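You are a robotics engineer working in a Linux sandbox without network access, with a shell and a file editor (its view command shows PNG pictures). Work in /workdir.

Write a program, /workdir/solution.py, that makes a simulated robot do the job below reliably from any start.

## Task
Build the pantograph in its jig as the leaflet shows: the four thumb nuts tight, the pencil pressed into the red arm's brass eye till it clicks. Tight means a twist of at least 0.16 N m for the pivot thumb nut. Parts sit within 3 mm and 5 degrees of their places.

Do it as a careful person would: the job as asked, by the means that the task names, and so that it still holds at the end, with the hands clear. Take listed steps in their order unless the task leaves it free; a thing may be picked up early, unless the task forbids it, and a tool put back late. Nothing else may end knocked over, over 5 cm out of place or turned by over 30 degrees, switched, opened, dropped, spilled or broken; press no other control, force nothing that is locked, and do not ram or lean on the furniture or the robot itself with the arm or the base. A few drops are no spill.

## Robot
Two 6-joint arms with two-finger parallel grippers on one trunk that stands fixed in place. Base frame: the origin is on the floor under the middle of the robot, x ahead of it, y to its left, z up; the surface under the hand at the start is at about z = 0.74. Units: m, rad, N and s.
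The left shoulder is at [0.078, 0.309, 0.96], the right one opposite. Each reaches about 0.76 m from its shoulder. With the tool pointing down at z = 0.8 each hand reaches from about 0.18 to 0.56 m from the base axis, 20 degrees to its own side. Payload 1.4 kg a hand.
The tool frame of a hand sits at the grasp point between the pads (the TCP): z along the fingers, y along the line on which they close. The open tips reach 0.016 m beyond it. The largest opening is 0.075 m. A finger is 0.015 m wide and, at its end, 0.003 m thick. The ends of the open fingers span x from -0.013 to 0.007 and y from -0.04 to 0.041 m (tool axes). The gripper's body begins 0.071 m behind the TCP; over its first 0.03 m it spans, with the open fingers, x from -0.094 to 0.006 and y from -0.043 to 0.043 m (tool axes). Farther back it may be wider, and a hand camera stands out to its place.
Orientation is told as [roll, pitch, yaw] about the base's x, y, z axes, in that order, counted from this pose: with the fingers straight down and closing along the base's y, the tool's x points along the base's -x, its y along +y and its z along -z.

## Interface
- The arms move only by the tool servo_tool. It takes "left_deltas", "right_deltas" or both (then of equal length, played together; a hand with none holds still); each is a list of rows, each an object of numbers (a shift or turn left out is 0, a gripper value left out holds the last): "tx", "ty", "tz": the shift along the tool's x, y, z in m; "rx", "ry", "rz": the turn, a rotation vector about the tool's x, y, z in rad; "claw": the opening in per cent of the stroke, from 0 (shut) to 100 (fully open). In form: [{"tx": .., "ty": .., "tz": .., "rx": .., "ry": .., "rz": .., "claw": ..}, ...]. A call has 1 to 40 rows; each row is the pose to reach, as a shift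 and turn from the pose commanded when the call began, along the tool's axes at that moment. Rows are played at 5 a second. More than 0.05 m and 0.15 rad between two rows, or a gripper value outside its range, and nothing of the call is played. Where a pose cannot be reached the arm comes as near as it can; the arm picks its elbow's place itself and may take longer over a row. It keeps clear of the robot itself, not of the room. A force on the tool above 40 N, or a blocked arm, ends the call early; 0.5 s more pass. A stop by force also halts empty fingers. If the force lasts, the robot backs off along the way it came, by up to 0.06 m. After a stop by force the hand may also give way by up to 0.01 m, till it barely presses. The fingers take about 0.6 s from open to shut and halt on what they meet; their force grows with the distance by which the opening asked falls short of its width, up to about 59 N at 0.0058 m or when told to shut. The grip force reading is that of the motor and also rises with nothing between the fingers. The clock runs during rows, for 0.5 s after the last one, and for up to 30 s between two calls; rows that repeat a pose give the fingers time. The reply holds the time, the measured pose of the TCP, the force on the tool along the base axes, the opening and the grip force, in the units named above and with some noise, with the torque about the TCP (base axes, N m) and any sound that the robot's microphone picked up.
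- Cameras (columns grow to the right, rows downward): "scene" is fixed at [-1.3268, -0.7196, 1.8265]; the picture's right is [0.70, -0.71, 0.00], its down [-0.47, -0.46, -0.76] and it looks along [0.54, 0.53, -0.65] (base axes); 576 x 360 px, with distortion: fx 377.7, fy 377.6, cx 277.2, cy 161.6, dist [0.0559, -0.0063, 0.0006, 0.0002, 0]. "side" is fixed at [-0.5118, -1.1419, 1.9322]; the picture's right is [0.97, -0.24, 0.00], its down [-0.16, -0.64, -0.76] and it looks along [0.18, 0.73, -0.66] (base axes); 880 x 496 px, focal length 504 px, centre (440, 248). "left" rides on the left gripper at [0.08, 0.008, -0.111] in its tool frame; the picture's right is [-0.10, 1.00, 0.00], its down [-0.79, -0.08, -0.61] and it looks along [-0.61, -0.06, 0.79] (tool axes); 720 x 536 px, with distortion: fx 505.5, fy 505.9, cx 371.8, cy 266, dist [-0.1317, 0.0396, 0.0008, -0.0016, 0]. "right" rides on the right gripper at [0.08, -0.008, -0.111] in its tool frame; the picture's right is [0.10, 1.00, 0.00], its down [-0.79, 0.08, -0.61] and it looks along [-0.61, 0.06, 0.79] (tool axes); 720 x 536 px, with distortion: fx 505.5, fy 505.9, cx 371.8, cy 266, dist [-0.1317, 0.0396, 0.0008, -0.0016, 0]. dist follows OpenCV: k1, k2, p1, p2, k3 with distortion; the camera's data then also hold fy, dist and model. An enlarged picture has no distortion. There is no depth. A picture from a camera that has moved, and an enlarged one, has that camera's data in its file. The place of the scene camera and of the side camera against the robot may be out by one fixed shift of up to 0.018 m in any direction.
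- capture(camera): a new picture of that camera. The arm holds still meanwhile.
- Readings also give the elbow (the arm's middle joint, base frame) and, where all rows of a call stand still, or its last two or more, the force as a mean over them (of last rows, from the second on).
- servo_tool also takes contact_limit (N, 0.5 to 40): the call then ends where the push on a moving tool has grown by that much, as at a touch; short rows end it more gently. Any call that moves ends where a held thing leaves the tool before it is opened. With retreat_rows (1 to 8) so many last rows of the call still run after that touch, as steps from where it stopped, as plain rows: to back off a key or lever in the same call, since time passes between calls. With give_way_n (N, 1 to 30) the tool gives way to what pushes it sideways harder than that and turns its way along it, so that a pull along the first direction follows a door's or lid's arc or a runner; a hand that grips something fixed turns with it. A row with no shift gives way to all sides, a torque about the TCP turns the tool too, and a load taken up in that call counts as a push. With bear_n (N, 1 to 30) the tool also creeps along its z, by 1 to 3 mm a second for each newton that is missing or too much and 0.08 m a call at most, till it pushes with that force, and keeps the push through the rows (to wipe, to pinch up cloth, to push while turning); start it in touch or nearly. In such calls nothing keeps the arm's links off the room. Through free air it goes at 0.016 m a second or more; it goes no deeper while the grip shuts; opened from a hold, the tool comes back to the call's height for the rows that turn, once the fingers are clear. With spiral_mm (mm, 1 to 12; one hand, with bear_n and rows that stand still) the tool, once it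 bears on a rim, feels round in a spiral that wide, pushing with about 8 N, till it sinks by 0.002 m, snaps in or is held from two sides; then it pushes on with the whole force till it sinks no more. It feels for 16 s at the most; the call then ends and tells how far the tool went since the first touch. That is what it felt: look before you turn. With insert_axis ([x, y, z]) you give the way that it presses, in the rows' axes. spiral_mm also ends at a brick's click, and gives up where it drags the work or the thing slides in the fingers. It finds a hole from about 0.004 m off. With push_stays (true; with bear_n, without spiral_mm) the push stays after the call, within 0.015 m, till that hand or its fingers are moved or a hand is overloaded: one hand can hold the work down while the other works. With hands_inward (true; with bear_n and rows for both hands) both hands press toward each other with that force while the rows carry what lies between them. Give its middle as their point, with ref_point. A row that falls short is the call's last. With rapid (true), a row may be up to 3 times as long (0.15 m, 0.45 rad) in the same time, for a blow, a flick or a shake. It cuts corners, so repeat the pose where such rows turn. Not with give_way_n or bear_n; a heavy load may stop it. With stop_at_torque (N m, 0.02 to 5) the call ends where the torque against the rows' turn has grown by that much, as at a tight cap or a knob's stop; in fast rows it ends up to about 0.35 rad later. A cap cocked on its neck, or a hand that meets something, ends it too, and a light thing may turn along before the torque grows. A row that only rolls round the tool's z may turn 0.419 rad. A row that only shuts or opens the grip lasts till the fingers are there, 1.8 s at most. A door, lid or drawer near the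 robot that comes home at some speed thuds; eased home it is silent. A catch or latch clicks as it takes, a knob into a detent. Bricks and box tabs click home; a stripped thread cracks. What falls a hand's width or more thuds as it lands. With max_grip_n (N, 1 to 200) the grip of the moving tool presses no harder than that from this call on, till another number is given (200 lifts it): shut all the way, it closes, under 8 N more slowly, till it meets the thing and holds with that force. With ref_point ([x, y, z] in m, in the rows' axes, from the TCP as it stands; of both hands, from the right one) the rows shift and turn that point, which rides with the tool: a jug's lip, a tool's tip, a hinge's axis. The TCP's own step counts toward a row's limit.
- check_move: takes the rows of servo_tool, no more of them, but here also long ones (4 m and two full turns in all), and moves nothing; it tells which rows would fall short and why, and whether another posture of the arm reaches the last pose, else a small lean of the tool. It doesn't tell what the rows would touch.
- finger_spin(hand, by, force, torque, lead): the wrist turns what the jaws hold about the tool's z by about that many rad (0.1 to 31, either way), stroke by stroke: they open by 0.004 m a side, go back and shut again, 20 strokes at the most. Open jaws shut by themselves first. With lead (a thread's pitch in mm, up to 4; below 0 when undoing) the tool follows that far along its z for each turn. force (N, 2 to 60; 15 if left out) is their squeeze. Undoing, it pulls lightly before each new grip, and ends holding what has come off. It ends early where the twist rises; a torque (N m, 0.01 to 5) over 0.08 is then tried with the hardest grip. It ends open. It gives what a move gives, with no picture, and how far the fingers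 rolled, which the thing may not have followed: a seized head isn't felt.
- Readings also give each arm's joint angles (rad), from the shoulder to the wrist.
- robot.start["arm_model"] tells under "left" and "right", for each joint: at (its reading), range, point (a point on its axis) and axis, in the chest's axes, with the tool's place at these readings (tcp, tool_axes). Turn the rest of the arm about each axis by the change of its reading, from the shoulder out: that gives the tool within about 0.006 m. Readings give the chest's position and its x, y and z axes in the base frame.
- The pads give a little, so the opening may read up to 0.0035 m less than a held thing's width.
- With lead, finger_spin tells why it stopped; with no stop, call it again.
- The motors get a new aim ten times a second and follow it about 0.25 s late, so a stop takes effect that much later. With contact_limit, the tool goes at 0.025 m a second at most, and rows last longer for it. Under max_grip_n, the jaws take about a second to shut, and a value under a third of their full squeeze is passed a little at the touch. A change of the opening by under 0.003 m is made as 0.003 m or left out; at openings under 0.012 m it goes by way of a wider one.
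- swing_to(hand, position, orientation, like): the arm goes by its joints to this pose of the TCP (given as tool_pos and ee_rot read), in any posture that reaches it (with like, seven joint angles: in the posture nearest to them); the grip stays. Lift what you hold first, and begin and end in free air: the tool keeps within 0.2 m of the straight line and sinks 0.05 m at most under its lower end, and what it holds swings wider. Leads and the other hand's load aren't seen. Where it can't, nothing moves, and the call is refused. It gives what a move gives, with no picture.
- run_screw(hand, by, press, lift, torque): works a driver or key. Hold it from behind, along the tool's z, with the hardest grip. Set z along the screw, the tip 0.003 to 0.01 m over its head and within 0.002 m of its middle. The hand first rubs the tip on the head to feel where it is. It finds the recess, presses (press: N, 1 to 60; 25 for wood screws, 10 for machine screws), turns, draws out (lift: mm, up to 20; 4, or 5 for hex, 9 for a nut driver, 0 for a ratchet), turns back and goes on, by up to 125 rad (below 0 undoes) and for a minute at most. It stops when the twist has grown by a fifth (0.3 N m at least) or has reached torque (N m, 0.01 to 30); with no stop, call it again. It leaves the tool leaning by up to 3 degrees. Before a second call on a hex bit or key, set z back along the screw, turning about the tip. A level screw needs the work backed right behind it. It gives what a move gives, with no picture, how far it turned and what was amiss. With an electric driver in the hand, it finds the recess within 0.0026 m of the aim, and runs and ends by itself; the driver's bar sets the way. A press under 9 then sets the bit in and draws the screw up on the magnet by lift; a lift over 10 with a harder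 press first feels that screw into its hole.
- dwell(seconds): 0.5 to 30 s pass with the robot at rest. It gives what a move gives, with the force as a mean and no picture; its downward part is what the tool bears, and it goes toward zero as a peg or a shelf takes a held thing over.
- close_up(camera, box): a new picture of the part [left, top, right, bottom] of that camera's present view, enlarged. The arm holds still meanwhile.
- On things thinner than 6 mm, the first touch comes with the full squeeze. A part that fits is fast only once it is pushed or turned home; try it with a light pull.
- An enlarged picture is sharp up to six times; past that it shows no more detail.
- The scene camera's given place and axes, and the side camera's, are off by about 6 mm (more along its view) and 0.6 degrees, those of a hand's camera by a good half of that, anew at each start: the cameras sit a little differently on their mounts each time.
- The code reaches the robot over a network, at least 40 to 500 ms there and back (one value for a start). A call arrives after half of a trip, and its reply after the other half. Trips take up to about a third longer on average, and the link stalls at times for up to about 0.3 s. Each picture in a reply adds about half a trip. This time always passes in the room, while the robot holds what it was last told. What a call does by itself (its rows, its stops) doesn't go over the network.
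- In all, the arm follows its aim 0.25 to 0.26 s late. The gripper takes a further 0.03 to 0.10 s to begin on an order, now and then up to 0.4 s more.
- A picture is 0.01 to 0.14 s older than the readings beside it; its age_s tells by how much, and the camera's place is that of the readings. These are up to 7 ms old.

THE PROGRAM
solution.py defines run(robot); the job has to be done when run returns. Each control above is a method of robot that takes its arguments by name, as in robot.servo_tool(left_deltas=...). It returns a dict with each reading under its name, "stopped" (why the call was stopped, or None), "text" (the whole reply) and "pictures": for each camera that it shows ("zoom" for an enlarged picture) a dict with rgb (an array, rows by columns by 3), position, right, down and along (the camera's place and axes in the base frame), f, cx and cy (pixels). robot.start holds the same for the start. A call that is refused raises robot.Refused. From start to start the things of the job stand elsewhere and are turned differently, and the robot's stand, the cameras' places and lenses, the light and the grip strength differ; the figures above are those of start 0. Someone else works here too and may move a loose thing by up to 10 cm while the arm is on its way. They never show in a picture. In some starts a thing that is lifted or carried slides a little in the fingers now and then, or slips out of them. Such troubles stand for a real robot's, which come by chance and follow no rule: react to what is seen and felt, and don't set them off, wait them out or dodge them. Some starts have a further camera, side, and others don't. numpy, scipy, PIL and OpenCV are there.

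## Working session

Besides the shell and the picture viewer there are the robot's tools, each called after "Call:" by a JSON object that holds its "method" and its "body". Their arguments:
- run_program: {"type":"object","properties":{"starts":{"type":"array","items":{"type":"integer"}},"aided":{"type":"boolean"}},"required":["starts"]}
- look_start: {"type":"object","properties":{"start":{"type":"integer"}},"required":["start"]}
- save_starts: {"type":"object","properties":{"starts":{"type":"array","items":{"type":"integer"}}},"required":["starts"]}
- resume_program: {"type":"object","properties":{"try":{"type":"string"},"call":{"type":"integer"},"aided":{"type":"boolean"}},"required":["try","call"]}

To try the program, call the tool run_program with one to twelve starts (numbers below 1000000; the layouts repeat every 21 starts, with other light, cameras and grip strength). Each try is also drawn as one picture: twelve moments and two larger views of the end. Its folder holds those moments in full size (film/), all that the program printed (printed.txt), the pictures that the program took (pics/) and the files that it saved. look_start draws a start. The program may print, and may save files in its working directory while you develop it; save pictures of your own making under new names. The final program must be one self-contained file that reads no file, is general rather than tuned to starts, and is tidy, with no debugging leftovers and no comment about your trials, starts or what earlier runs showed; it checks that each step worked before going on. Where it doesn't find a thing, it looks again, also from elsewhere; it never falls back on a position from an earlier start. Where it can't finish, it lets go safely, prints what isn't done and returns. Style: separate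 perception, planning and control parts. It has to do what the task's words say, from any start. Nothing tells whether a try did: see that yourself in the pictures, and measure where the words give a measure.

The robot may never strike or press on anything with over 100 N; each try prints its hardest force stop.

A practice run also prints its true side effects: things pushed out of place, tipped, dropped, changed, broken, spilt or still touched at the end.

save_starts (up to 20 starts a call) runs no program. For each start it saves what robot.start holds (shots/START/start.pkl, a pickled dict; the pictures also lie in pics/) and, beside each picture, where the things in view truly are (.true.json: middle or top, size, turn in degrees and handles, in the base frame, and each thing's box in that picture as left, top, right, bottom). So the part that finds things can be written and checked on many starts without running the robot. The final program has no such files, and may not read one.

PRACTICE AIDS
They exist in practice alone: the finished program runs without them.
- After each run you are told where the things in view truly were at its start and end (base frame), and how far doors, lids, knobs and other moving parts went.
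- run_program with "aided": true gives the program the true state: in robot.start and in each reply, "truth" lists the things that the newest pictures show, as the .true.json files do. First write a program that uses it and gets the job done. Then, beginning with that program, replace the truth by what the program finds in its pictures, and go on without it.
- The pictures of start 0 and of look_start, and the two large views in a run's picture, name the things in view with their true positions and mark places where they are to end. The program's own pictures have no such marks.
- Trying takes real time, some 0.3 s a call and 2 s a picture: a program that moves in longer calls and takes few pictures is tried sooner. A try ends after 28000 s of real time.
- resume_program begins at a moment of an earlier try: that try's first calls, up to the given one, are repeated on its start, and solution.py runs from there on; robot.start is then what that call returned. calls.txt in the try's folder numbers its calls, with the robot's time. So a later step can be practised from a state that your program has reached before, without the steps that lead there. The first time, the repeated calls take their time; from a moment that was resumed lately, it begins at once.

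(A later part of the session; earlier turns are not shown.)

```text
                                                                                                                                                                                                                                                                                                                                                                                                                                                                                                                                                                                                                                                                                                                                                                                                                                                                                                                                                                                                                                                                                                                                                                                                                                                                                                                                                                                                                                                                                                                                                                                                                                                                                                                                                                                                                                                                                                                                                                                                                                                                                                                                                                                                                                                                                                                                                                   RESULT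 278s {'anchor': 2} undone ['anchor', 'tracer', 'yellow arm', 'lower link', 'red arm', 'upper link', 'far nut', 'left nut', 'right nut', 'tracer nut', 'pencil', 'far joint', 'left joint', 'right joint', 'tracer joint']

start 48: the program ran to its end; ended at 434 s after 209 calls; force stops 0; side effects: none; picture: runs/047_start48/film.png
truly, at the start (base frame, m): pivot post middle [0.704, -0.07, 0.767], turned -96.0 degrees; tracer post middle [0.626, -0.207, 0.749], turned 74.0 degrees; pivot post middle [0.739, -0.038, 0.749], turned 62.0 degrees; pivot post middle [0.424, -0.248, 0.767], turned -113.0 degrees; anchor block middle [0.737, -0.339, 0.763], turned 158.0 degrees; anchor arm middle [0.555, 0.305, 0.759], turned 180.0 degrees; link arm middle [0.555, 0.345, 0.759], turned 180.0 degrees; pencil arm middle [0.555, 0.385, 0.759], turned 180.0 degrees; link arm middle [0.555, 0.425, 0.759], turned 180.0 degrees; pivot thumb nut middle [0.593, -0.384, 0.747], turned -19.0 degrees; pivot thumb nut middle [0.405, -0.427, 0.747], turned -120.0 degrees; pivot thumb nut middle [0.392, -0.191, 0.747], turned 69.0 degrees; pivot thumb nut middle [0.374, -0.308, 0.747], turned -121.0 degrees; pantograph pencil middle [0.515, -0.395, 0.783], turned -90.0 degrees; pencil stand middle [0.515, -0.395, 0.762], turned -90.0 degrees; brass thumb nut middle [0.455, 0.61, 0.747], turned -90.0 degrees
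truly, at the end (base frame, m): pivot post middle [0.55, 0.12, 0.771], turned -90.0 degrees; tracer post middle [0.626, -0.207, 0.749], turned 74.0 degrees; pivot post middle [0.739, -0.038, 0.749], turned 62.0 degrees; pivot post middle [0.657, 0.03, 0.771], turned -91.0 degrees; anchor block middle [0.737, -0.339, 0.763], turned 158.0 degrees; anchor arm middle [0.555, 0.305, 0.759], turned 180.0 degrees; link arm middle [0.555, 0.345, 0.759], turned 180.0 degrees; pencil arm middle [0.555, 0.385, 0.759], turned 180.0 degrees; link arm middle [0.555, 0.425, 0.759], turned 180.0 degrees; pivot thumb nut middle [0.593, -0.384, 0.747], turned -19.0 degrees; pivot thumb nut middle [0.405, -0.427, 0.747], turned -120.0 degrees; pivot thumb nut middle [0.392, -0.191, 0.747], turned 69.0 degrees; pivot thumb nut middle [0.374, -0.308, 0.747], turned -121.0 degrees; pantograph pencil middle [0.515, -0.395, 0.783], turned -90.0 degrees; pencil stand middle [0.515, -0.395, 0.762], turned -90.0 degrees; brass thumb nut middle [0.455, 0.61, 0.747], turned -90.0 degrees
                                                                                                                                                                                                                                                                                                                                                                                                                                                                                                                                                                                                                                                                                                                                                                                                                                                                                                                                                                                                                                                                                                                                                                                                                                                                                                                                                                         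                                                                                                                                                                                                                                                                                                                                                                                                                                                                                                                                                                                                                                                                                                                                                                                                                                                                                                                                                                                  RESULT 434s {'right': 4} undone ['right', 'anchor', 'tracer', 'yellow arm', 'lower link', 'red arm', 'upper link', 'far nut', 'left nut', 'right nut', 'tracer nut', 'pencil', 'far joint', 'left joint', 'right joint', 'tracer joint']
```

```bash
cd /workdir; cat dev/pl; for s in 33 34 35 36 37 38 39 40 41 44 46 48; do echo "== $s"; grep -v '^\[' runs/047_start$s/printed.txt | cut -c1-200 | grep -v '^ *$'; done
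```

```text
#!/bin/bash
# usage: pl run [sed range]
grep -v '^\[ck' /workdir/runs/$1/printed.txt | sed 's/; the commanded pose is now the measured one//; s/np.float64//g; s/ *RESULT/RESULT/; s/(the readings are from after the stop)//' | sed -n "${2:-1,\$}p" | cut -c1-${3:-170}
== 33
tracer: the tracer post does not go into its socket
tracer: the tracer post is not where it was
upper link: the link arm does not go over its studs
pencil: the fingers closed to 0.0143 m on the pencil in stand
== 34
left: the left arm was stopped: stopped in row 18 (left hand): the force on the tool passed its limit at 41 N (the readings are from after the stop); the commanded pose is now the measured one
left: the pivot post does not sit in its place
left: the pivot post does not sit in its place
yellow arm: the left arm was stopped: stopped in row 7 (left hand): the held thing left the tool; the commanded pose is now the measured one
lower link: the link arm does not go over its studs
lower link: the link arm does not sit in its place
lower link: the link arm is not where it was
lower link: the link arm does not sit in its place
== 35
anchor: the anchor block does not sit in its place
tracer: the fingers closed to 0.0167 m on the tracer post
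pencil: the fingers closed to 0.0146 m on the pencil in stand
pencil: the pencil does not click in
pencil: the fingers closed to 0.0143 m on the pencil
pencil: the fingers closed to 0.0143 m on the pencil
== 36
tracer: the tracer post does not sit in its place
tracer: the tracer post does not sit in its place
tracer: the tracer post does not go into its socket
far nut: the left arm was stopped: stopped in row 8 (left hand): the held thing left the tool; the commanded pose is now the measured one
pencil: the fingers closed to 0.0143 m on the pencil in stand
pencil: the fingers closed to 0.0146 m on the pencil in stand
pencil: the fingers closed to 0.0143 m on the pencil in stand
pencil: the fingers closed to 0.0143 m on the pencil in stand
== 37
tracer: the tracer post does not sit in its place
left nut: the thumb nut does not go over its studs
tracer nut: the thumb nut is not where it was
pencil: the fingers closed to 0.0140 m on the pencil in stand
pencil: the pencil does not sit in its place
pencil: the fingers closed to 0.0145 m on the pencil
pencil: the fingers closed to 0.0143 m on the pencil
== 38
far: the left camera does not find the jig
far: the left camera does not find the jig
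left: the left camera does not find the jig
far: no pivot post is found
anchor: no anchor block is found
anchor: no anchor block is found
tracer: the tracer post does not sit in its place
anchor: no anchor block is found
anchor: no anchor block is found
== 39
Traceback (most recent call last):
  File "<string>", line 204, in play
  File "/workdir/dev/panto.py", line 2466, in build
    self.perform(step)
    ~~~~~~~~~~~~^^^^^^
  File "<string>", line 106, in g
  File "/workdir/dev/panto.py", line 2345, in perform
    {"pencil": self.fit_pencil, "thumb nut": self.fit_nut, "joint": self.bed_down}.get(step.kind, self.fit_part)(step)
    ~~~~~~~~~~~~~~~~~~~~~~~~~~~~~~~~~~~~~~~~~~~~~~~~~~~~~~~~~~~~~~~~~~~~~~~~~~~~~~~~~~~~~~~~~~~~~~~~~~~~~~~~~~~~^^^^^^
  File "/workdir/dev/panto.py", line 2364, in fit_part
    thing, arm = self.place(step)
                 ~~~~~~~~~~^^^^^^
  File "/workdir/dev/panto.py", line 2353, in place
    move = self.fetch(step)
  File "/workdir/dev/panto.py", line 2301, in fetch
    self.set_down(move.arm)
    ~~~~~~~~~~~~~^^^^^^^^^^
  File "/workdir/dev/panto.py", line 2446, in set_down
    self.let_go(arm)
    ~~~~~~~~~~~^^^^^
  File "/workdir/dev/panto.py", line 2081, in let_go
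    arm.grip(arm.grasp.width + FINGER_ROOM)
    ~~~~~~~~^^^^^^^^^^^^^^^^^^^^^^^^^^^^^^^
  File "/workdir/dev/panto.py", line 1868, in grip
    self.run([], opening, fingers_first=True, max_grip_n=force)
    ~~~~~~~~^^^^^^^^^^^^^^^^^^^^^^^^^^^^^^^^^^^^^^^^^^^^^^^^^^^
  File "<string>", line 106, in g
  File "/workdir/dev/panto.py", line 1800, in run
    pause = [self.q + self.lead(self.q, 0)] * 2 * (opening > self.opening)
            ~~~~~~~~~~~~~~~~~~~~~~~~~~~~~~~~~~~~^~~~~~~~~~~~~~~~~~~~~~~~~~
TypeError: can't multiply sequence by non-int of type 'numpy.bool'
== 40
far: the pivot post does not go into its socket
tracer: the right arm was stopped: stopped in row 5 (right hand): the held thing left the tool; the commanded pose is now the measured one
== 41
tracer: no tracer post is found
tracer: no tracer post is found
tracer: no tracer post is found
tracer: no tracer post is found
== 44
right: the pivot post cannot be brought to its place
right: the pivot post cannot be brought to its place
right: the pivot post cannot be brought to its place
right: the pivot post cannot be brought to its place
== 46
anchor: the anchor block cannot be brought to its place
anchor: the anchor block cannot be brought to its place
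Traceback (most recent call last):
  File "<string>", line 204, in play
  File "/workdir/dev/panto.py", line 2466, in build
    self.perform(step)
    ~~~~~~~~~~~~^^^^^^
  File "<string>", line 106, in g
  File "/workdir/dev/panto.py", line 2345, in perform
    {"pencil": self.fit_pencil, "thumb nut": self.fit_nut, "joint": self.bed_down}.get(step.kind, self.fit_part)(step)
    ~~~~~~~~~~~~~~~~~~~~~~~~~~~~~~~~~~~~~~~~~~~~~~~~~~~~~~~~~~~~~~~~~~~~~~~~~~~~~~~~~~~~~~~~~~~~~~~~~~~~~~~~~~~~^^^^^^
  File "/workdir/dev/panto.py", line 2364, in fit_part
    thing, arm = self.place(step)
                 ~~~~~~~~~~^^^^^^
  File "/workdir/dev/panto.py", line 2353, in place
    move = self.fetch(step)
  File "/workdir/dev/panto.py", line 2301, in fetch
    self.set_down(move.arm)
    ~~~~~~~~~~~~~^^^^^^^^^^
  File "/workdir/dev/panto.py", line 2446, in set_down
    self.let_go(arm)
    ~~~~~~~~~~~^^^^^
  File "/workdir/dev/panto.py", line 2081, in let_go
    arm.grip(arm.grasp.width + FINGER_ROOM)
    ~~~~~~~~^^^^^^^^^^^^^^^^^^^^^^^^^^^^^^^
  File "/workdir/dev/panto.py", line 1868, in grip
    self.run([], opening, fingers_first=True, max_grip_n=force)
    ~~~~~~~~^^^^^^^^^^^^^^^^^^^^^^^^^^^^^^^^^^^^^^^^^^^^^^^^^^^
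  File "<string>", line 106, in g
  File "/workdir/dev/panto.py", line 1800, in run
    pause = [self.q + self.lead(self.q, 0)] * 2 * (opening > self.opening)
            ~~~~~~~~~~~~~~~~~~~~~~~~~~~~~~~~~~~~^~~~~~~~~~~~~~~~~~~~~~~~~~
TypeError: can't multiply sequence by non-int of type 'numpy.bool'
== 48
right: the pivot post cannot be brought to its place
right: the pivot post cannot be brought to its place
right: the pivot post cannot be brought to its place
right: the pivot post cannot be brought to its place
```

```bash
cd /workdir; for s in 35 36; do echo "== $s"; dev/pl 047_start$s '/STEP pencil/,$p' 200 | head -70; done
```

```text
== 35
== 36sed: -e expression #1, char 17: extra characters after command
sed: -e expression #1, char 17: extra characters after command
```

```bash
cd /workdir; cat > dev/pl <<'E'
#!/bin/bash
# usage: pl run [sed range]
R="${2:-1,\$}"; R="${R%p}"
grep -v '^\[ck' /workdir/runs/$1/printed.txt | sed 's/; the commanded pose is now the measured one//; s/np.float64//g; s/ *RESULT/RESULT/; s/(the readings are from after the stop)//' | sed -n "${R}p" | cut -c1-${3:-170}
E
for s in 35 36; do echo "== $s"; dev/pl 047_start$s '/STEP pencil/,$' 200 | head -60; done
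```

```text
== 35
[787 1722s] STEP pencil
[791 1734s]  inspect: not seen pencil in stand [ 560.4 -364.8  791.1] True
[791 1734s]  pick pencil in stand 0.86 right final 3.2 0.008  [ 584 -369  816] L20 y-6 -> [379 -95 819] L20 y29 
[795 1740s]   measure pencil in stand 0.89 135 [-0.1  1.2 -0.5] [ 587.6 -367.3  742. ] yaw 39 tilt 0.8
pencil: the fingers closed to 0.0146 m on the pencil in stand
[799 1747s] REGROUP [('right', None, 0.0146)]
[800 1750s] STEP pencil
[802 1753s]  pick pencil in stand 0.83 right final 3.6 0.008  [ 587 -366  817] L20 y-37 -> [379 -95 819] L20 y29 
[806 1759s]   measure pencil in stand 0.74 148 [-0.2  0.4 -0.4] [ 588.9 -368.2  743.5] yaw 38 tilt 0.9
[813 1772s]   hold 0.75 121 [1.  0.2 1.8] [-0.1  0.4  0. ] 0.0061
[816 1774s]   hold 0.75 121 [0.9 0.2 1.9] [-0.   0.6  0. ] 0.0061
[819 1780s]   work [  -2.  -181.8   20.1] tilt 0.7 [-0.4, -0.4, 0.7] 
[821 1785s]   work [  -1.1 -180.8  -17.2] tilt 0.5 [0.1, 1.7, 12.0] 
[822 1787s]   work [  -2.5 -180.9  -17.8] tilt 0.3 [3.3, 2.4, 8.7] 
[823 1789s]   work [  -4.5 -182.8  -18.6] tilt 1.1 [-2.5, 0.5, 9.8] 
[824 1792s]   work [  -4.5 -182.5  -19.9] tilt 1.0 [2.0, 2.6, 15.1] 
[825 1794s]   work [  -5.7 -183.1  -20.6] tilt 1.2 [0.0, 2.0, 14.2] 
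[826 1797s]   work [  -8.1 -184.8  -22.8] tilt 1.6 [-0.1, 1.7, 18.0] 
[827 1800s]   work [  -9.5 -185.5  -23.8] tilt 2.2 [1.9, 3.5, 22.9] 
[828 1802s]   work [ -12.3 -186.9  -28. ] tilt 3.0 [2.4, 3.1, 24.9] 
[829 1806s]   work [ -13.6 -187.4  -28.9] tilt 3.2 [3.1, 4.8, 26.7] 
[830 1809s]   work [ -14.5 -188.   -30.2] tilt 3.4 [2.4, 5.0, 31.5] 
[831 1811s]   work [  -4.3 -181.4  -19.7] tilt 1.2 [-1.3, -0.5, 7.8] 
[835 1815s]   seated pencil 0.87 83 [0.1 0.2 0.1]
pencil: the pencil does not click in
[835 1815s] REGROUP [('right', None, 0.0201)]
[836 1818s] STEP pencil
[840 1822s]   measure pencil 0.81 68 [-1.1  0.6 -0.5] [381.6 -92.4 744.5] yaw 104 tilt 0.9
pencil: the fingers closed to 0.0143 m on the pencil
[843 1828s] REGROUP [('right', None, 0.0143)]
[844 1830s] STEP pencil
[848 1835s]   measure pencil 0.84 68 [ 1.2 -0.4 -0.7] [382.8 -92.8 743.7] yaw 104 tilt 0.7
pencil: the fingers closed to 0.0143 m on the pencil
RESULT 1849s {'anchor': 1, 'tracer': 1, 'pencil': 4} undone ['pencil', 'far joint', 'left joint', 'right joint', 'tracer joint']
== 36
[897 1733s] STEP pencil
[901 1743s]  pick pencil in stand 0.81 right final 2.1 0.008  [ 476 -264  815] L10 y2 -> [433 -48 818] L10 y27 
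[905 1746s]   measure pencil in stand 0.93 200 [-0.1  1.6 -0.6] [ 479.8 -262.1  741.4] yaw 32 tilt 0.3
pencil: the fingers closed to 0.0143 m on the pencil in stand
[908 1751s] REGROUP [('right', None, 0.0143)]
[909 1753s] STEP pencil
[911 1756s]  pick pencil in stand 0.85 right final 2.1 0.008  [ 476 -264  815] L10 y32 -> [433 -48 818] L10 y27 
[915 1760s]   measure pencil in stand 0.93 200 [-0.4 -0.6 -0.8] [ 478.6 -262.8  741.2] yaw 32 tilt 0.3
pencil: the fingers closed to 0.0146 m on the pencil in stand
[918 1765s] REGROUP [('right', None, 0.0146)]
[919 1767s] STEP pencil
[921 1771s]  pick pencil in stand 0.77 right final 2.1 0.008  [ 477 -261  815] L10 y-28 -> [433 -48 818] L10 y27 
[925 1775s]   measure pencil in stand 0.89 205 [-0.6  0.2 -0.7] [ 479.6 -263.   741.9] yaw 32 tilt 0.3
pencil: the fingers closed to 0.0143 m on the pencil in stand
[928 1780s] REGROUP [('right', None, 0.0143)]
[929 1782s] STEP pencil
[931 1787s]  pick pencil in stand 0.81 right final 2.3 0.008  [ 477 -263  815] L9 y62 -> [433 -48 818] L10 y27 
[935 1792s]   measure pencil in stand 0.93 202 [-0.   0.8 -0.6] [ 478.5 -260.3  741.8] yaw 32 tilt 0.8
pencil: the fingers closed to 0.0143 m on the pencil in stand
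RESULT 1807s {'tracer': 3, 'far nut': 1, 'pencil': 4} undone ['pencil', 'far joint', 'left joint', 'right joint', 'tracer joint']
```

```bash
cd /workdir; cat dev/lg.py; python dev/lg.py 047_start35 816 832 | cut -c1-250; for s in 33 37 40; do echo "== $s"; dev/pl 047_start$s '/STEP pencil/,$' 200 | head -70; done
```

```text
import pickle,sys,numpy as np
run,a,b=sys.argv[1],int(sys.argv[2]),int(sys.argv[3])
only=sys.argv[4] if len(sys.argv)>4 else None
for n,name,kw,r in pickle.load(open(f'/workdir/runs/{run}/log.pkl','rb')):
    if a<=n<=b:
        if name in('capture','close_up'):
            if not only: print(n,name,kw.get('camera'))
            continue
        if only and only not in kw: continue
        h=kw.get('hand') or ('left' if 'left_deltas' in kw else 'right'); rows=kw.get(h+'_deltas',[])
        print(n,f"{r['clock']:.0f}",name[:5],h[0],len(rows),'claw',rows and rows[-1].get('claw') is not None and round(rows[-1]['claw']*.75),'p',np.round(np.array(r[h+'_tool_pos'])*1000,1).tolist(),'r',np.round(np.degrees(r[h+'_ee_rot'])).astype(int).tolist(),'F',r[h+'_contact_force'],'T',r[h+'_ft_torque'],'o',r[h+'_opening'],r[h+'_finger_force'],r.get('heard') or '',(r['stopped'] or '')[:70])
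816 close_up right
817 1776 servo r 3 claw False p [384.9, -89.9, 870.1] r [3, -25, 26] F [3.6, 1.7, -0.2] T [-0.03, 0.02, -0.02] o 0.0061 53.9  
818 1778 servo r 1 claw False p [385.5, -90.9, 869.5] r [3, -25, 27] F [1.1, 1.7, -0.7] T [-0.02, 0.01, -0.03] o 0.0061 54.2  
819 1780 servo r 7 claw False p [384.3, -92.3, 862.1] r [3, -24, 27] F [-0.4, -0.4, 0.7] T [0.01, -0.04, -0.01] o 0.0061 54.1  
820 1783 servo r 10 claw False p [384.6, -89.0, 830.9] r [3, -24, 26] F [-0.1, 0.3, 1.6] T [-0.02, 0.06, 0.07] o 0.0061 54.5  
821 1785 servo r 6 claw False p [384.7, -91.1, 824.9] r [3, -24, 26] F [0.1, 1.7, 12.0] T [-0.01, 0.07, -0.04] o 0.0061 54.1  
822 1787 servo r 7 claw False p [383.1, -90.3, 825.3] r [3, -24, 26] F [3.3, 2.4, 8.7] T [0.03, 0.01, 0.0] o 0.0061 54.1  
823 1789 servo r 8 claw False p [382.3, -92.0, 823.4] r [3, -23, 26] F [-2.5, 0.5, 9.8] T [0.07, -0.14, -0.03] o 0.0061 53.6  
824 1792 servo r 8 claw False p [381.5, -92.0, 821.9] r [3, -23, 26] F [2.0, 2.6, 15.1] T [0.07, -0.06, 0.02] o 0.0061 53.9  
825 1794 servo r 8 claw False p [380.7, -92.1, 821.4] r [3, -23, 26] F [0.0, 2.0, 14.2] T [0.12, -0.16, -0.06] o 0.0061 54.1  
826 1797 servo r 10 claw False p [378.9, -93.8, 818.9] r [3, -23, 26] F [-0.1, 1.7, 18.0] T [0.13, -0.16, -0.02] o 0.0061 54.3  
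827 1800 servo r 10 claw False p [378.1, -93.4, 817.7] r [3, -22, 26] F [1.9, 3.5, 22.9] T [0.07, -0.13, 0.0] o 0.0061 54.7  
828 1802 servo r 10 claw False p [376.2, -94.4, 813.4] r [3, -21, 26] F [2.4, 3.1, 24.9] T [0.11, -0.13, -0.01] o 0.0061 54.3  
829 1806 servo r 12 claw False p [374.9, -94.7, 812.3] r [3, -21, 27] F [3.1, 4.8, 26.7] T [0.15, -0.14, 0.03] o 0.0061 54.1  
830 1809 servo r 12 claw False p [374.4, -95.2, 810.8] r [3, -21, 27] F [2.4, 5.0, 31.5] T [0.17, -0.19, -0.03] o 0.0061 53.6  
831 1811 servo r 7 claw False p [382.6, -90.6, 823.4] r [3, -23, 26] F [-1.3, -0.5, 7.8] T [-0.06, 0.05, -0.02] o 0.0061 54.0  
832 1813 servo r 3 claw 20 p [382.8, -90.2, 824.9] r [3, -23, 26] F [-0.4, -0.1, -0.4] T [-0.01, 0.04, -0.01] o 0.0201 0.2  
== 33
[1011 1840s] STEP pencil
[1013 1847s]  pick pencil in stand 0.72 right final 2.0 0.008  [ 443 -462  816] L0 y-30 -> [ 395 -192  819] L0 y18 
[1017 1851s]   measure pencil in stand 0.86 187 [ 1.8 -2.2 -0.7] [ 447.3 -465.4  741.5] yaw -0 tilt 0.1
pencil: the fingers closed to 0.0143 m on the pencil in stand
[1021 1856s] REGROUP [('right', None, 0.0143)]
[1022 1858s] STEP pencil
[1024 1861s]  pick pencil in stand 0.74 right final 2.0 0.008  [ 444 -464  816] L1 y-0 -> [ 395 -192  819] L0 y18 
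[1028 1865s]   measure pencil in stand 0.74 191 [ 1.4 -1.1 -0.2] [ 447.5 -465.2  742.3] yaw -0 tilt 0.6
[1035 1875s]   hold 0.7 104 [1.4 0.3 0.8] [-0.  0.  0.] 0.0059
[1038 1877s]   hold 0.58 105 [1.5 0.3 0.6] [-0.1  0.2  0. ] 0.0059
[1040 1881s]   work [  -2.4 -181.3   18.9] tilt 1.1 [-3.4, -1.0, 0.0] 
[1042 1885s]   work [   0.8 -180.3  -15.9] tilt 0.3 [1.0, 0.4, 7.8] 
[1043 1887s]   work [   0.7 -180.1  -16. ] tilt 0.2 [-1.6, -0.4, 6.9] 
[1044 1888s]   work [   0.5 -180.3  -16.7] tilt 0.1 [-3.2, 0.3, 10.2] 
[1045 1890s]   work [   0.1 -180.3  -17.2] tilt 0.1 [-0.2, 0.0, 11.1] 
[1046 1892s]   work [   0.1 -180.6  -18.2] tilt 0.0 [-0.6, 1.0, 14.2] 
[1047 1894s]   note heard: snap
[1047 1894s]   work [  -0.4 -180.1  -19.6] tilt 0.1 [0.6, 0.2, 18.2] heard: snap
[1048 1895s]   work [  -0.4 -180.3  -18.4] tilt 0.2 [-0.4, -0.4, 2.0] 
[1050 1898s] STEP far joint
[1050 1898s]  press [214.5  -0.   40.2]
[1058 1908s]   seated thumb nut 0.68 81 [ 0.3 -0.4 -0.2]
[1058 1908s] STEP left joint
[1058 1908s]  press [107.2  90.   39.9]
[1065 1917s]   seated thumb nut 0.86 80 [-0.2  0.2  0. ]
[1065 1917s] STEP right joint
[1065 1917s]  press [107.2 -90.   40.4]
[1072 1927s]   seated thumb nut 0.72 74 [-0.5 -0.6  0.5]
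[1072 1927s] STEP tracer joint
[1072 1927s]  press [-0.  0. 42.]
[1079 1936s]   seated thumb nut 0.65 72 [-0.3  0.1  1.7]
RESULT 1943s {'tracer': 2, 'upper link': 1, 'pencil': 1} undone []
== 37
[1070 2301s] STEP pencil
[1070 2301s] seek [ 417.3 -359.4  749.2]
[1078 2322s] survey
[1098 2375s]  pick pencil in stand 0.66 right final 2.0 0.008  [ 439 -285  816] L0 y9 -> [ 393 -111  819] L0 y30 
[1102 2381s]   measure pencil in stand 0.92 193 [ 0.9  0.7 -2.1] [ 443.2 -283.7  740.3] yaw 68 tilt 0.2
pencil: the fingers closed to 0.0140 m on the pencil in stand
[1106 2388s] REGROUP [('right', None, 0.014)]
[1107 2391s] STEP pencil
[1109 2394s]  pick pencil in stand 0.65 right final 2.0 0.008  [ 441 -284  817] L1 y-22 -> [ 393 -111  819] L0 y30 
[1113 2400s]   measure pencil in stand 0.74 189 [ 1.5  0.5 -2.5] [ 444.2 -283.5  740.2] yaw 68 tilt 0.7
[1121 2415s]   hold 0.69 101 [0.4 0.2 1.8] [-0.  -0.5  0. ] 0.006
[1124 2418s]   hold 0.68 101 [0.8 0.3 1.2] [ 0.1 -0.8  0. ] 0.006
[1128 2426s]   work [  -0.7 -180.3   18.6] tilt 0.5 [-2.1, -1.1, -0.1] 
[1130 2431s]   work [   1.5 -177.3  -15.9] tilt 0.8 [1.9, 1.2, 4.4] 
[1131 2433s]   work [   0.7 -178.1  -17.7] tilt 0.3 [-2.4, 0.0, 12.4] 
[1132 2435s]   work [   0.2 -178.2  -18.6] tilt 0.4 [3.0, 3.1, 13.4] 
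[1133 2437s]   work [   0.3 -178.2  -18.8] tilt 0.4 [-0.8, 0.0, 9.4] 
[1134 2439s]   work [   0.1 -178.4  -19.3] tilt 0.4 [0.4, 1.7, 15.9] 
[1135 2441s]   work [  -0.3 -178.5  -19.9] tilt 0.3 [-3.2, -0.4, 20.1] 
[1136 2444s]   work [  -0.5 -178.1  -20.5] tilt 0.4 [-1.3, 0.1, 24.0] 
[1137 2446s]   work [  -1.5 -178.6  -21.4] tilt 0.4 [0.1, 0.1, 27.3] 
[1138 2449s]   work [  -3.9 -180.1  -25.8] tilt 0.9 [-1.1, -0.4, 30.7] 
[1139 2451s]   work [  -4.9 -180.9  -27. ] tilt 1.1 [0.0, 0.2, 34.0] 
[1140 2453s]   work [  -0.3 -177.5  -18.4] tilt 0.5 [0.6, 1.1, 6.4] 
[1144 2457s]   seated pencil 0.4 77 [ 0.3 -0.6  8.3]
[1147 2460s]   seated pencil 0.51 77 [-1.1  0.7  2. ]
[1150 2464s]   seated pencil 0.45 77 [-0.8  1.6 -0.5]
pencil: the pencil does not sit in its place
[1150 2464s] REGROUP [('right', None, 0.0747)]
[1151 2468s] STEP pencil
[1153 2471s]  inspect: not seen pencil [ 395.1 -107.2  790.1] True
[1153 2471s]  pick pencil 0.5 right final 2.0 0.008  [ 393 -109  816] L1 y45 -> [ 393 -111  819] L0 y45 
[1157 2477s]   measure pencil 0.78 67 [1.7 0.6 0.2] [ 396.7 -106.2  741.8] yaw 120 tilt 1.1
pencil: the fingers closed to 0.0145 m on the pencil
[1161 2484s] REGROUP [('right', None, 0.0145)]
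[1162 2487s] STEP pencil
[1164 2490s]  inspect: not seen pencil [ 395.9 -105.6  790.3] True
[1164 2490s]  pick pencil 0.35 right final 2.1 0.008  [ 393 -107  815] L10 y30 -> [ 392 -111  818] L10 y30 
[1168 2495s]   measure pencil 0.87 68 [-0.4 -0.2  0.3] [ 396.3 -106.3  742.2] yaw 118 tilt 1.0
pencil: the fingers closed to 0.0143 m on the pencil
RESULT 2512s {'tracer': 1, 'left nut': 1, 'tracer nut': 1, 'pencil': 4} undone ['pencil', 'far joint', 'left joint', 'right joint', 'tracer joint']
== 40
[949 2160s] STEP pencil
[951 2168s]  pick pencil in stand 0.7 right final 2.0 0.008  [ 442 -426  816] L0 y-18 -> [ 392 -213  819] L0 y14 
[955 2174s]   measure pencil in stand 0.86 190 [ 2.5 -0.7 -1. ] [ 446.5 -428.2  741.2] yaw 12 tilt 0.1
[963 2188s]   hold 0.55 103 [-0.1  0.   1.1] [-0.  -0.1  0. ] 0.006
[966 2192s]   hold 0.56 102 [0.2 0.2 0.9] [ 0.1 -0.2  0. ] 0.006
[969 2198s]   work [  -1.9 -180.1   18.2] tilt 1.1 [-1.5, -0.3, 0.5] 
[971 2203s]   work [   0.8 -178.   -15.9] tilt 0.2 [0.3, -0.2, 10.6] 
[972 2205s]   work [   0.7 -178.   -16. ] tilt 0.2 [1.7, 1.7, 6.5] 
[973 2208s]   work [   0.7 -178.   -16.3] tilt 0.2 [0.8, 0.9, 10.0] 
[974 2210s]   work [   0.5 -178.2  -16.8] tilt 0.2 [0.5, 1.0, 13.6] 
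[975 2212s]   note heard: snap
[975 2212s]   work [   0.1 -178.2  -18. ] tilt 0.1 [-3.1, 0.3, 16.7] heard: snap
[976 2213s]   work [  -0.6 -178.4  -17.8] tilt 0.1 [-0.6, -0.8, 2.6] 
[978 2217s] STEP far joint
[978 2217s]  press [214.5  -0.   40.3]
[985 2229s]   seated thumb nut 0.49 79 [-0.   0.1 -0.3]
[988 2232s]   seated thumb nut 0.68 85 [-0.2 -0.  -0.2]
[988 2232s] STEP left joint
[988 2232s]  press [107.2  90.   39.5]
[995 2244s]   seated thumb nut 0.68 79 [ 0.   0.2 -0.1]
[995 2244s] STEP right joint
[995 2244s]  press [107.2 -90.   39.8]
[1003 2257s]   seated thumb nut 0.65 74 [ 0.1 -0.6  0.1]
[1003 2257s] STEP tracer joint
[1003 2257s]  press [ 0.  0. 40.]
[1010 2269s]   seated thumb nut 0.61 75 [-0.2  0.1  0.6]
RESULT 2278s {'far': 1, 'tracer': 1} undone []
```

```bash
cd /workdir; grep -l "STEP pencil" runs/*/printed.txt; grep -c "heard: snap" runs/*/printed.txt | grep -v ':0'; for r in $(grep -l "STEP pencil" runs/04[0-5]*/printed.txt | cut -d/ -f2); do echo == $r; dev/pl $r '/STEP pencil/,$' 150 | grep -E "work|pencil:" | head -16; done; ls runs/047_start35/film runs/047_start37/film; ls runs/047_start37/o | tail -20
```

```text
runs/041_start1/printed.txt
runs/042_start1/printed.txt
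runs/043_start11/printed.txt
runs/043_start7/printed.txt
runs/047_start33/printed.txt
runs/047_start35/printed.txt
runs/047_start36/printed.txt
runs/047_start37/printed.txt
runs/047_start40/printed.txt
runs/042_start1/printed.txt:2
runs/043_start11/printed.txt:2
runs/043_start7/printed.txt:2
runs/047_start33/printed.txt:2
runs/047_start40/printed.txt:2
== 041_start1
[874 1770s]   work [  -1.8 -180.2   22. ] tilt 0.6 [-3.2, -1.3, 2.3] 
[881 1777s]   work [  -3.3 -181.3   22.2] tilt 0.9 [-3.3, -0.2, 3.0] 
[889 1785s]   work [  -2.3 -181.4   21.9] tilt 0.7 [-2.6, -1.0, 3.3] 
[897 1794s]   work [  -2.6 -180.7   23. ] tilt 0.7 [-3.5, -1.2, 3.5] 
[905 1802s]   work [  -1.  -179.5   22.9] tilt 0.8 [-1.8, -1.5, 2.4] 
[911 1809s]   work [  -2.2 -181.9   22.7] tilt 0.5 [-0.9, -0.8, 4.1] 
[920 1818s]   work [  -0.8 -178.5   22.9] tilt 0.7 [-2.2, -1.3, 2.9] 
[926 1824s]   work [  -4.8 -182.1   23.2] tilt 0.4 [-1.9, -0.3, 4.1] 
pencil: the pencil does not go into the eye
[932 1833s]   work [ 26.8 -75.5  39.4] tilt 0.3 [1.0, -0.3, 3.4] 
pencil: the pencil is not where it was
pencil: the pencil is not where it was
pencil: the pencil is not where it was
pencil: the pencil is not where it was
pencil: no pencil is found
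pencil: no pencil is found
== 042_start1
[878 1771s]   work [  -2.  -181.7   18.9] tilt 0.6 [-1.3, -0.1, 0.2] 
[880 1775s]   work [   0.3 -179.1  -15.9] tilt 0.3 [0.8, 0.9, 2.7] 
[882 1777s]   work [  -1.6 -178.9  -15.7] tilt 0.4 [-1.5, -1.7, 10.0] 
[884 1779s]   work [  -1.3 -179.6  -16. ] tilt 0.4 [-1.5, -0.1, 11.6] 
[886 1781s]   work [  -1.8 -180.   -17.5] tilt 0.5 [-2.9, -1.7, 16.1] heard: snap
[888 1783s]   work [  -1.9 -179.1  -17.6] tilt 0.6 [-2.5, -1.6, 16.4] 
[890 1785s]   work [  -1.8 -179.7  -17.9] tilt 0.6 [-2.9, -1.4, 19.8] 
[892 1786s]   work [  -2.5 -179.3  -17.9] tilt 0.7 [-1.7, -1.2, 23.2] 
[894 1788s]   work [  -2.  -179.7  -17.1] tilt 0.6 [-1.5, -2.1, 3.1] 
pencil: the pencil does not click in
[899 1795s]   work [  -7.  -170.2   61.4] tilt 18.9 [1.4, -19.2, 7.8] 
== 043_start11
[958 2000s]   work [  -1.1 -180.3   20. ] tilt 0.7 [-0.1, 0.2, 1.1] 
[960 2004s]   work [   2.  -179.   -15.6] tilt 0.3 [1.1, 0.3, 11.1] 
[961 2006s]   work [   2.2 -179.1  -15.6] tilt 0.3 [0.6, 0.9, 7.5] 
[962 2008s]   work [   1.7 -179.1  -16.4] tilt 0.4 [1.9, -0.3, 13.6] 
[963 2010s]   work [   2.3 -179.2  -16.4] tilt 0.4 [-0.3, -0.5, 12.9] 
[964 2012s]   work [   1.9 -179.1  -17.5] tilt 0.4 [-0.7, -0.8, 16.5] heard: snap
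[965 2013s]   work [   1.6 -179.2  -17.3] tilt 0.4 [0.0, -0.4, 4.3] 
== 043_start7
[1022 2364s]   work [  -1.8 -180.4   22. ] tilt 0.9 [-0.4, 0.9, 1.1] 
[1030 2373s]   work [  -3.2 -181.4   20. ] tilt 1.3 [-1.7, -0.9, 0.3] 
[1032 2378s]   work [  -0.2 -179.3  -16. ] tilt 0.0 [-1.9, -1.4, 8.0] 
[1033 2380s]   work [  -0.2 -179.7  -16. ] tilt 0.0 [0.4, 0.3, 5.8] 
[1034 2382s]   work [  -0.4 -179.9  -16.5] tilt 0.0 [0.8, 1.0, 10.8] 
[1035 2384s]   work [  -0.7 -179.8  -17.3] tilt 0.1 [-1.3, 0.8, 12.7] 
[1036 2386s]   work [  -0.7 -180.   -18.2] tilt 0.0 [0.8, 0.1, 16.4] heard: snap
[1037 2387s]   work [  -1.4 -180.   -17.6] tilt 0.1 [0.7, 0.5, 4.3] 
runs/047_start35/film:
00_0s.png
01_60s.png
02_98s.png
03_180s.png
04_287s.png
05_446s.png
06_611s.png
07_838s.png
08_1039s.png
09_1281s.png
10_1497s.png
11_1849s.png

runs/047_start37/film:
00_0s.png
01_63s.png
02_116s.png
03_242s.png
04_387s.png
05_600s.png
06_832s.png
07_1027s.png
08_1265s.png
09_1738s.png
10_2138s.png
11_2512s.png
0854_hold.jpg
0863_seat.jpg
0932_seat.jpg
0939_meas.jpg
0970_meas.jpg
0978_hold.jpg
0981_hold.jpg
0991_hold.jpg
1001_hold.jpg
1011_seat.jpg
1070_seat.jpg
1102_meas.jpg
1113_meas.jpg
1121_hold.jpg
1124_hold.jpg
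1144_seat.jpg
1147_seat.jpg
1150_seat.jpg
1157_meas.jpg
1168_meas.jpg
```

```bash
cd /workdir; cat mont.py | head -20; python - <<'E'
import cv2,numpy as np
fs=['runs/047_start37/o/1124_hold.jpg','runs/047_start37/o/1144_seat.jpg','runs/047_start37/o/1150_seat.jpg','runs/047_start35/o/0816_hold.jpg','runs/047_start35/o/0835_seat.jpg','runs/047_start35/o/0840_meas.jpg']
ims=[cv2.resize(cv2.imread(f),(640,476)) for f in fs]
cv2.imwrite('m1.png',np.vstack([np.hstack(ims[:3]),np.hstack(ims[3:])]))
E
```

```text
import sys,pickle,numpy as np,cv2
ims=[]
ss=[int(a) for a in sys.argv[2:]]
rows=[]
for s in ss:
    d=pickle.load(open(f'shots/{s}/start.pkl','rb'))
    r=[]
    for c in('right','left'):
        im=d['pictures'][c]['rgb'][::-1,::-1].copy()
        cv2.putText(im,f'{s} {c}',(5,25),0,0.8,(255,0,255),2)
        r.append(im)
    rows.append(np.hstack(r[::-1]))
cv2.imwrite(sys.argv[1],np.vstack(rows)[:,:,::-1])
```

View /workdir/m1.png

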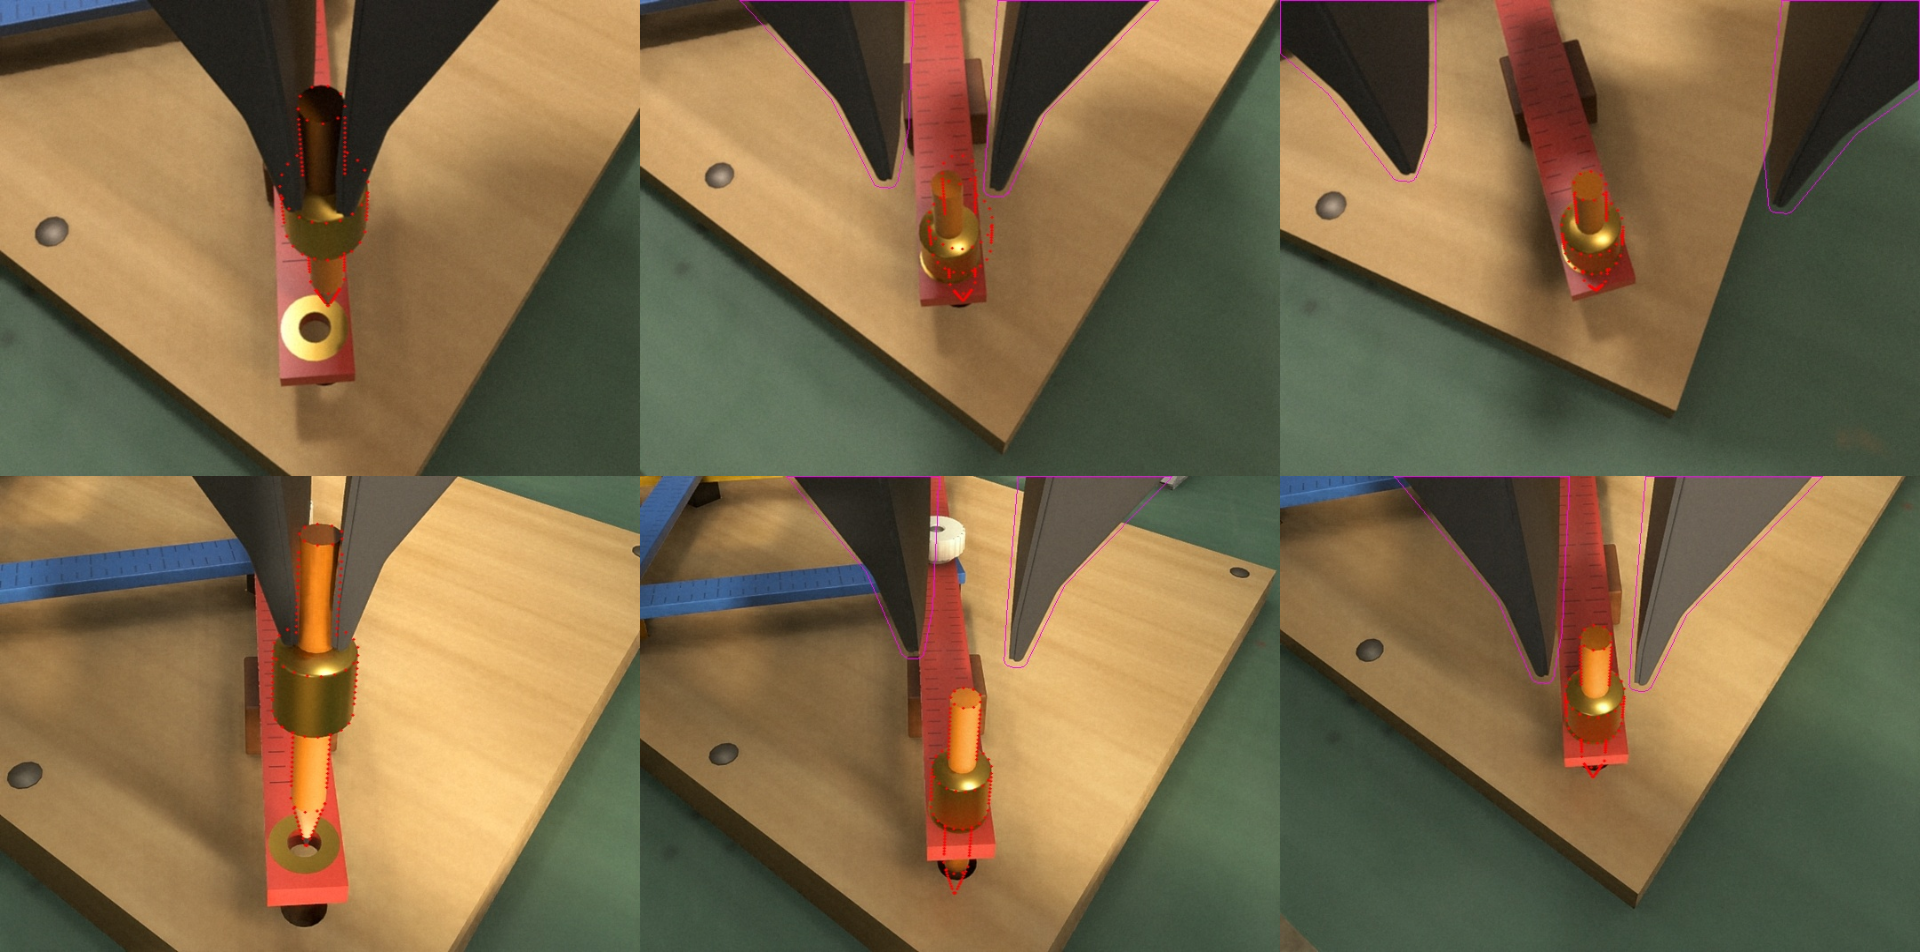

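```bash
cd /workdir; dev/pl 047_start34 '1,/STEP yellow/' 190 | head -120
```

```text
[17 30s] survey
[69 169s] prepared [346.  212.1 760. ] yaw 2 tilt 0.0 [('pencil i', (0.62), 41, -12), ('anchor b', (0.68), 30, 1), ('pivot po', (0.72), 45, -4), ('pivot po', (0.68), 33, -5), ('thumb nu', (0
[69 169s] STEP far
[71 176s]  pick pivot post 0.74 left final 2.2 0.018  [446 -36 775] L10 y-26 -> [557 218 779] L10 y2 
[75 185s]   measure pivot post 0.87 77 [ 0.3 -0.4 -2. ] [449.5 -38.  737.9] yaw 66 tilt 1.3
[84 196s]   hold 0.75 77 [-0.2 -0.3  1.9] [-0.1  2.4  0.2] 0.0168
[87 198s]   hold 0.77 77 [-1.5 -0.4  2.6] [-0.3 -0.1 -0. ] 0.0168
[91 206s]   work [202.9  12.6  -4.9] tilt 0.8 [-4.6, 0.9, 7.4] 
[95 210s]   hold 0.73 77 [-1.8 -0.4  2.9] [-0.3  0.2  0.1] 0.0168
[100 219s]   work [228.8 -12.3  -5. ] tilt 1.4 [2.0, -0.6, 5.1] 
[104 222s]   hold 0.68 77 [-0.6 -0.3  2.1] [-0.2 -1.9 -0.3] 0.0168
[110 233s]   work [228.8  12.6  -4.9] tilt 1.7 [3.2, 0.6, 5.9] 
[114 236s]   hold 0.75 77 [-1.1 -0.3  2.1] [-0.4 -0.3 -0.1] 0.0168
[117 244s]   work [206.8  -8.2 -12.4] tilt 0.2 [-4.4, -0.2, 5.6] 
[121 247s]   seated pivot post 0.76 59 [-0.1 -0.2  0.5]
[121 247s] STEP left
[123 252s]  pick pivot post 0.82 left final 2.1 0.018  [334 -46 776] L1 y-84 -> [449 305 780] L0 y2 
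[127 257s]   measure pivot post 0.84 73 [-0.3 -2.4 -2. ] [334.5 -50.1 737.9] yaw 4 tilt 0.4
[135 268s]   hold 0.77 75 [-1.9 -0.3  1.9] [-0.3  1.6 -0.5] 0.0168
[138 270s]   hold 0.74 76 [-2.2 -0.4  2.3] [-0.1  1.9 -0.5] 0.0168
[140 276s]   work [ 95.4 102.7  -5. ] tilt 0.9 [-2.8, 0.0, 8.6] 
[144 280s]   hold 0.74 76 [-2.5 -0.4  2.6] [-0.2  1.9 -0.4] 0.0168
[148 288s]   work [122.3  77.7  -5.1] tilt 1.6 [2.3, -0.3, 6.8] 
[152 291s]   hold 0.72 76 [-2.7 -0.4  2.9] [-0.2  2.2 -0.3] 0.0168
[154 298s]   work [122.5 102.4  -5. ] tilt 1.7 [4.6, 0.0, 9.5] 
[158 301s]   hold 0.67 76 [-2.7 -0.4  2.9] [-0.3  2.2 -0.2] 0.0168
[160 309s]   work [95.9 78.1 -5.4] tilt 0.7 [-3.4, -1.8, 8.2] 
[164 312s]   hold 0.66 77 [-3.5 -0.6  4.3] [0.  4.5 0.1] 0.0168
[170 323s]   work [ 96.5 101.7  -5.9] tilt 0.4 [-4.0, 0.8, 7.1] 
[174 326s]   hold 0.58 73 [-8.7 -0.7  5.6] [ -0.2 -22.    0. ] 0.0168
left: the left arm was stopped: stopped in row 18 (left hand): the force on the tool passed its limit at 41 N 
[176 333s] REGROUP [('left', 'pivot post', 0.017)]
[180 337s]   hold 0.62 77 [-4.9 -0.4  6.9] [-0.3 12.4  0.7] 0.017
[181 342s]   work [ 24.7 -74.3  24.4] tilt 12.1 [-0.8, 0.3, 1.9] 
[183 345s] STEP left
[185 349s]  inspect: not seen pivot post [374.4 138.6 776.6] False
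[187 353s]  pick pivot post 0.66 left final 2.3 0.018  [297 192 776] L1 y26 -> [449 305 780] L0 y2 
[191 360s]   measure pivot post 0.85 73 [ 0.6  0.3 -1.1] [299.6 192.2 738.8] yaw 26 tilt 2.0
[200 371s]   hold 0.83 77 [-2.5 -0.6  1.4] [-1.   5.5  0.8] 0.017
[203 373s]   hold 0.74 77 [-3.8 -0.7  3.5] [-1.2  8.2  0.7] 0.017
[208 382s]   work [ 93.2 102.8  -5.7] tilt 1.1 [-3.3, 0.5, 8.4] 
[212 385s]   hold 0.7 77 [-5.3 -0.8  4. ] [-1.3  4.   0.3] 0.017
[216 394s]   work [122.5  77.4  -6. ] tilt 1.3 [2.0, -0.2, 5.9] 
[220 397s]   seated pivot post 0.47 60 [-0.4  0.7  2. ]
[223 399s]   seated pivot post 0.41 73 [-0.3  0.3  8.8]
[226 403s]   seated pivot post 0.41 74 [0.2 0.1 9.6]
left: the pivot post does not sit in its place
[226 403s] REGROUP [('left', None, 0.0749)]
[227 405s] STEP right
[229 408s]  pick pivot post 0.67 left final 2.0 0.018  [456 302 780] L1 y3 -> [454 125 780] L0 y2 
[233 413s]   measure pivot post 0.69 61 [-0.1 -1.7  3.1] [457.2 300.9 747.1] yaw 94 tilt 0.9
[241 422s]   hold 0.66 73 [ 0.8 -0.4 -0.9] [-0.3  0.2 -0.3] 0.0168
[244 425s]   hold 0.68 75 [ 0.5 -0.4 -0.7] [-0.3  0.8 -0.5] 0.0168
[248 434s]   work [ 95.4 -77.5  -5.2] tilt 0.8 [-3.6, 2.3, 8.2] 
[252 437s]   hold 0.67 75 [ 0.2 -0.4 -0.3] [-0.2  1.1 -0.3] 0.0168
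[256 446s]   work [ 121.9 -102.2   -5.8] tilt 1.5 [1.5, -1.2, 7.1] 
[260 449s]   seated pivot post 0.49 72 [-0.5  0.9  8.4]
[263 451s]   seated pivot post 0.55 58 [-0.1  0.8 -1. ]
[263 451s] STEP left
[263 451s] seek [457.4 302.1 763. ]
[267 460s]  inspect: not seen pivot post [368.8 143.5 778.9] True
[267 460s]  pick pivot post 0.57 left final 2.0 0.018  [367 144 796] L0 y-25 -> [449 305 780] L0 y2 
[271 465s]   measure pivot post 0.9 73 [ 1.1 -0.6 -0.8] [369.7 142.8 759.1] yaw 65 tilt 1.3
[278 473s]   hold 0.77 75 [-2.  -0.2  1.6] [-0.3  1.4 -0.3] 0.017
[281 475s]   hold 0.72 75 [-2.5 -0.3  2.2] [-0.2  1.7 -0.2] 0.017
[285 484s]   work [ 95.8 103.   -4.4] tilt 0.8 [-2.1, 1.5, 7.8] 
[289 487s]   hold 0.72 76 [-3.  -0.3  2.8] [-0.2  1.9 -0.1] 0.017
[295 496s]   work [122.3  77.7  -5.1] tilt 1.6 [1.9, -1.2, 7.7] 
[299 500s]   hold 0.7 76 [-3.6 -0.4  3.4] [-0.1  2.2 -0.1] 0.0168
[301 507s]   work [122.7 102.8  -5.4] tilt 1.6 [4.0, 1.1, 8.9] 
[305 510s]   hold 0.63 76 [-4.4 -0.5  4.6] [-0.   3.3  0.1] 0.0168
[310 520s]   work [97.5 77.9 -6.2] tilt 0.7 [-1.1, -2.1, 8.6] 
[314 523s]   seated pivot post 0.3 73 [-0.2 -0.1  8.5]
[317 526s]   seated pivot post 0.44 48 [-1.  -0.6 -3.4]
[320 529s]   seated pivot post 0.32 73 [-0.4 -0.1  8. ]
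left: the pivot post does not sit in its place
[320 529s] REGROUP [('left', None, 0.0746)]
[321 531s] STEP left
[323 534s]  pick pivot post 0.65 left final 2.3 0.018  [444 301 779] L21 y-0 -> [447 305 780] L20 y2 
[327 539s]   measure pivot post 0.79 57 [ 5.7 -1.6  2.5] [454.4 299.4 746.4] yaw 5 tilt 2.6
[337 549s]   hold 0.88 80 [ 2.6 -0.2 -7.2] [-0.6  4.1  1. ] 0.017
[340 552s]   hold 0.91 80 [ 2.8 -0.2 -7.3] [-0.6  3.5  1.1] 0.017
[343 559s]   work [98.1 99.2 -5.4] tilt 0.1 [-5.0, 0.2, 10.0] 
[347 562s]   hold 0.91 81 [ 2.7 -0.2 -7.1] [0.2 4.1 0.8] 0.0168
[352 572s]   work [115.3  81.6  -7.1] tilt 0.2 [0.4, -0.9, 8.2] 
[356 574s]   seated pivot post 0.94 63 [ 0.1 -0.1  0.3]
[356 574s] STEP anchor
[358 579s]  pick anchor block 0.71 left final 2.5 0.032  [301  10 777] L20 y-30 -> [340 392 781] L20 y2 
[362 583s]   measure anchor block 0.79 117 [ 0.1 -0.5 -5.7] [301.4  10.  733.8] yaw 59 tilt 1.2
[370 594s]   hold 0.87 117 [ 1.4 -0.7  1.7] [-0.2 -1.9 -0.1] 0.0317
[373 595s]   hold 0.89 117 [ 1.4 -0.6  1.7] [ 0.  -1.9  0.1] 0.0317
[383 608s]   work [-14.6 164.3 -20.6] tilt 0.6 [-1.7, -2.0, 5.9] 
[387 611s]   seated anchor block 1.0 88 [-0.  -0.1 -1.1]
[387 611s] STEP tracer
[389 618s]  pick tracer post 0.81 left final 9.3 0.006  [615 139 757] L46 y-63 -> [346 220 795] L44 y92 lying
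[393 625s]   measure tracer post 0.98 62 [-1.7 -2.7 -0. ] [636.6  90.9 748.7] yaw 145 tilt 89.4
[402 640s]   hold 0.7 50 [ 4.3 -0.5 -1.5] [-1.2 -4.3  0.3] 0.0043
[405 642s]   hold 0.71 51 [ 2.6 -0.6 -1.6] [-1.1 -2.1  0.2] 0.0043
[413 654s]   work [-6.4  9.6 -2. ] tilt 1.3 [-3.1, 0.6, 11.2] 
[417 658s]   hold 0.82 45 [-0.2  0.1  0.7] [ 1.2  3.  -1.7] 0.0043
[424 669s]   work [  9.1  -9.1 -10.7] tilt 0.2 [1.2, -1.1, 4.6] 
[428 672s]   seated tracer post 0.98 48 [-0.1  0.6  2.4]
[428 672s] STEP yellow arm
```

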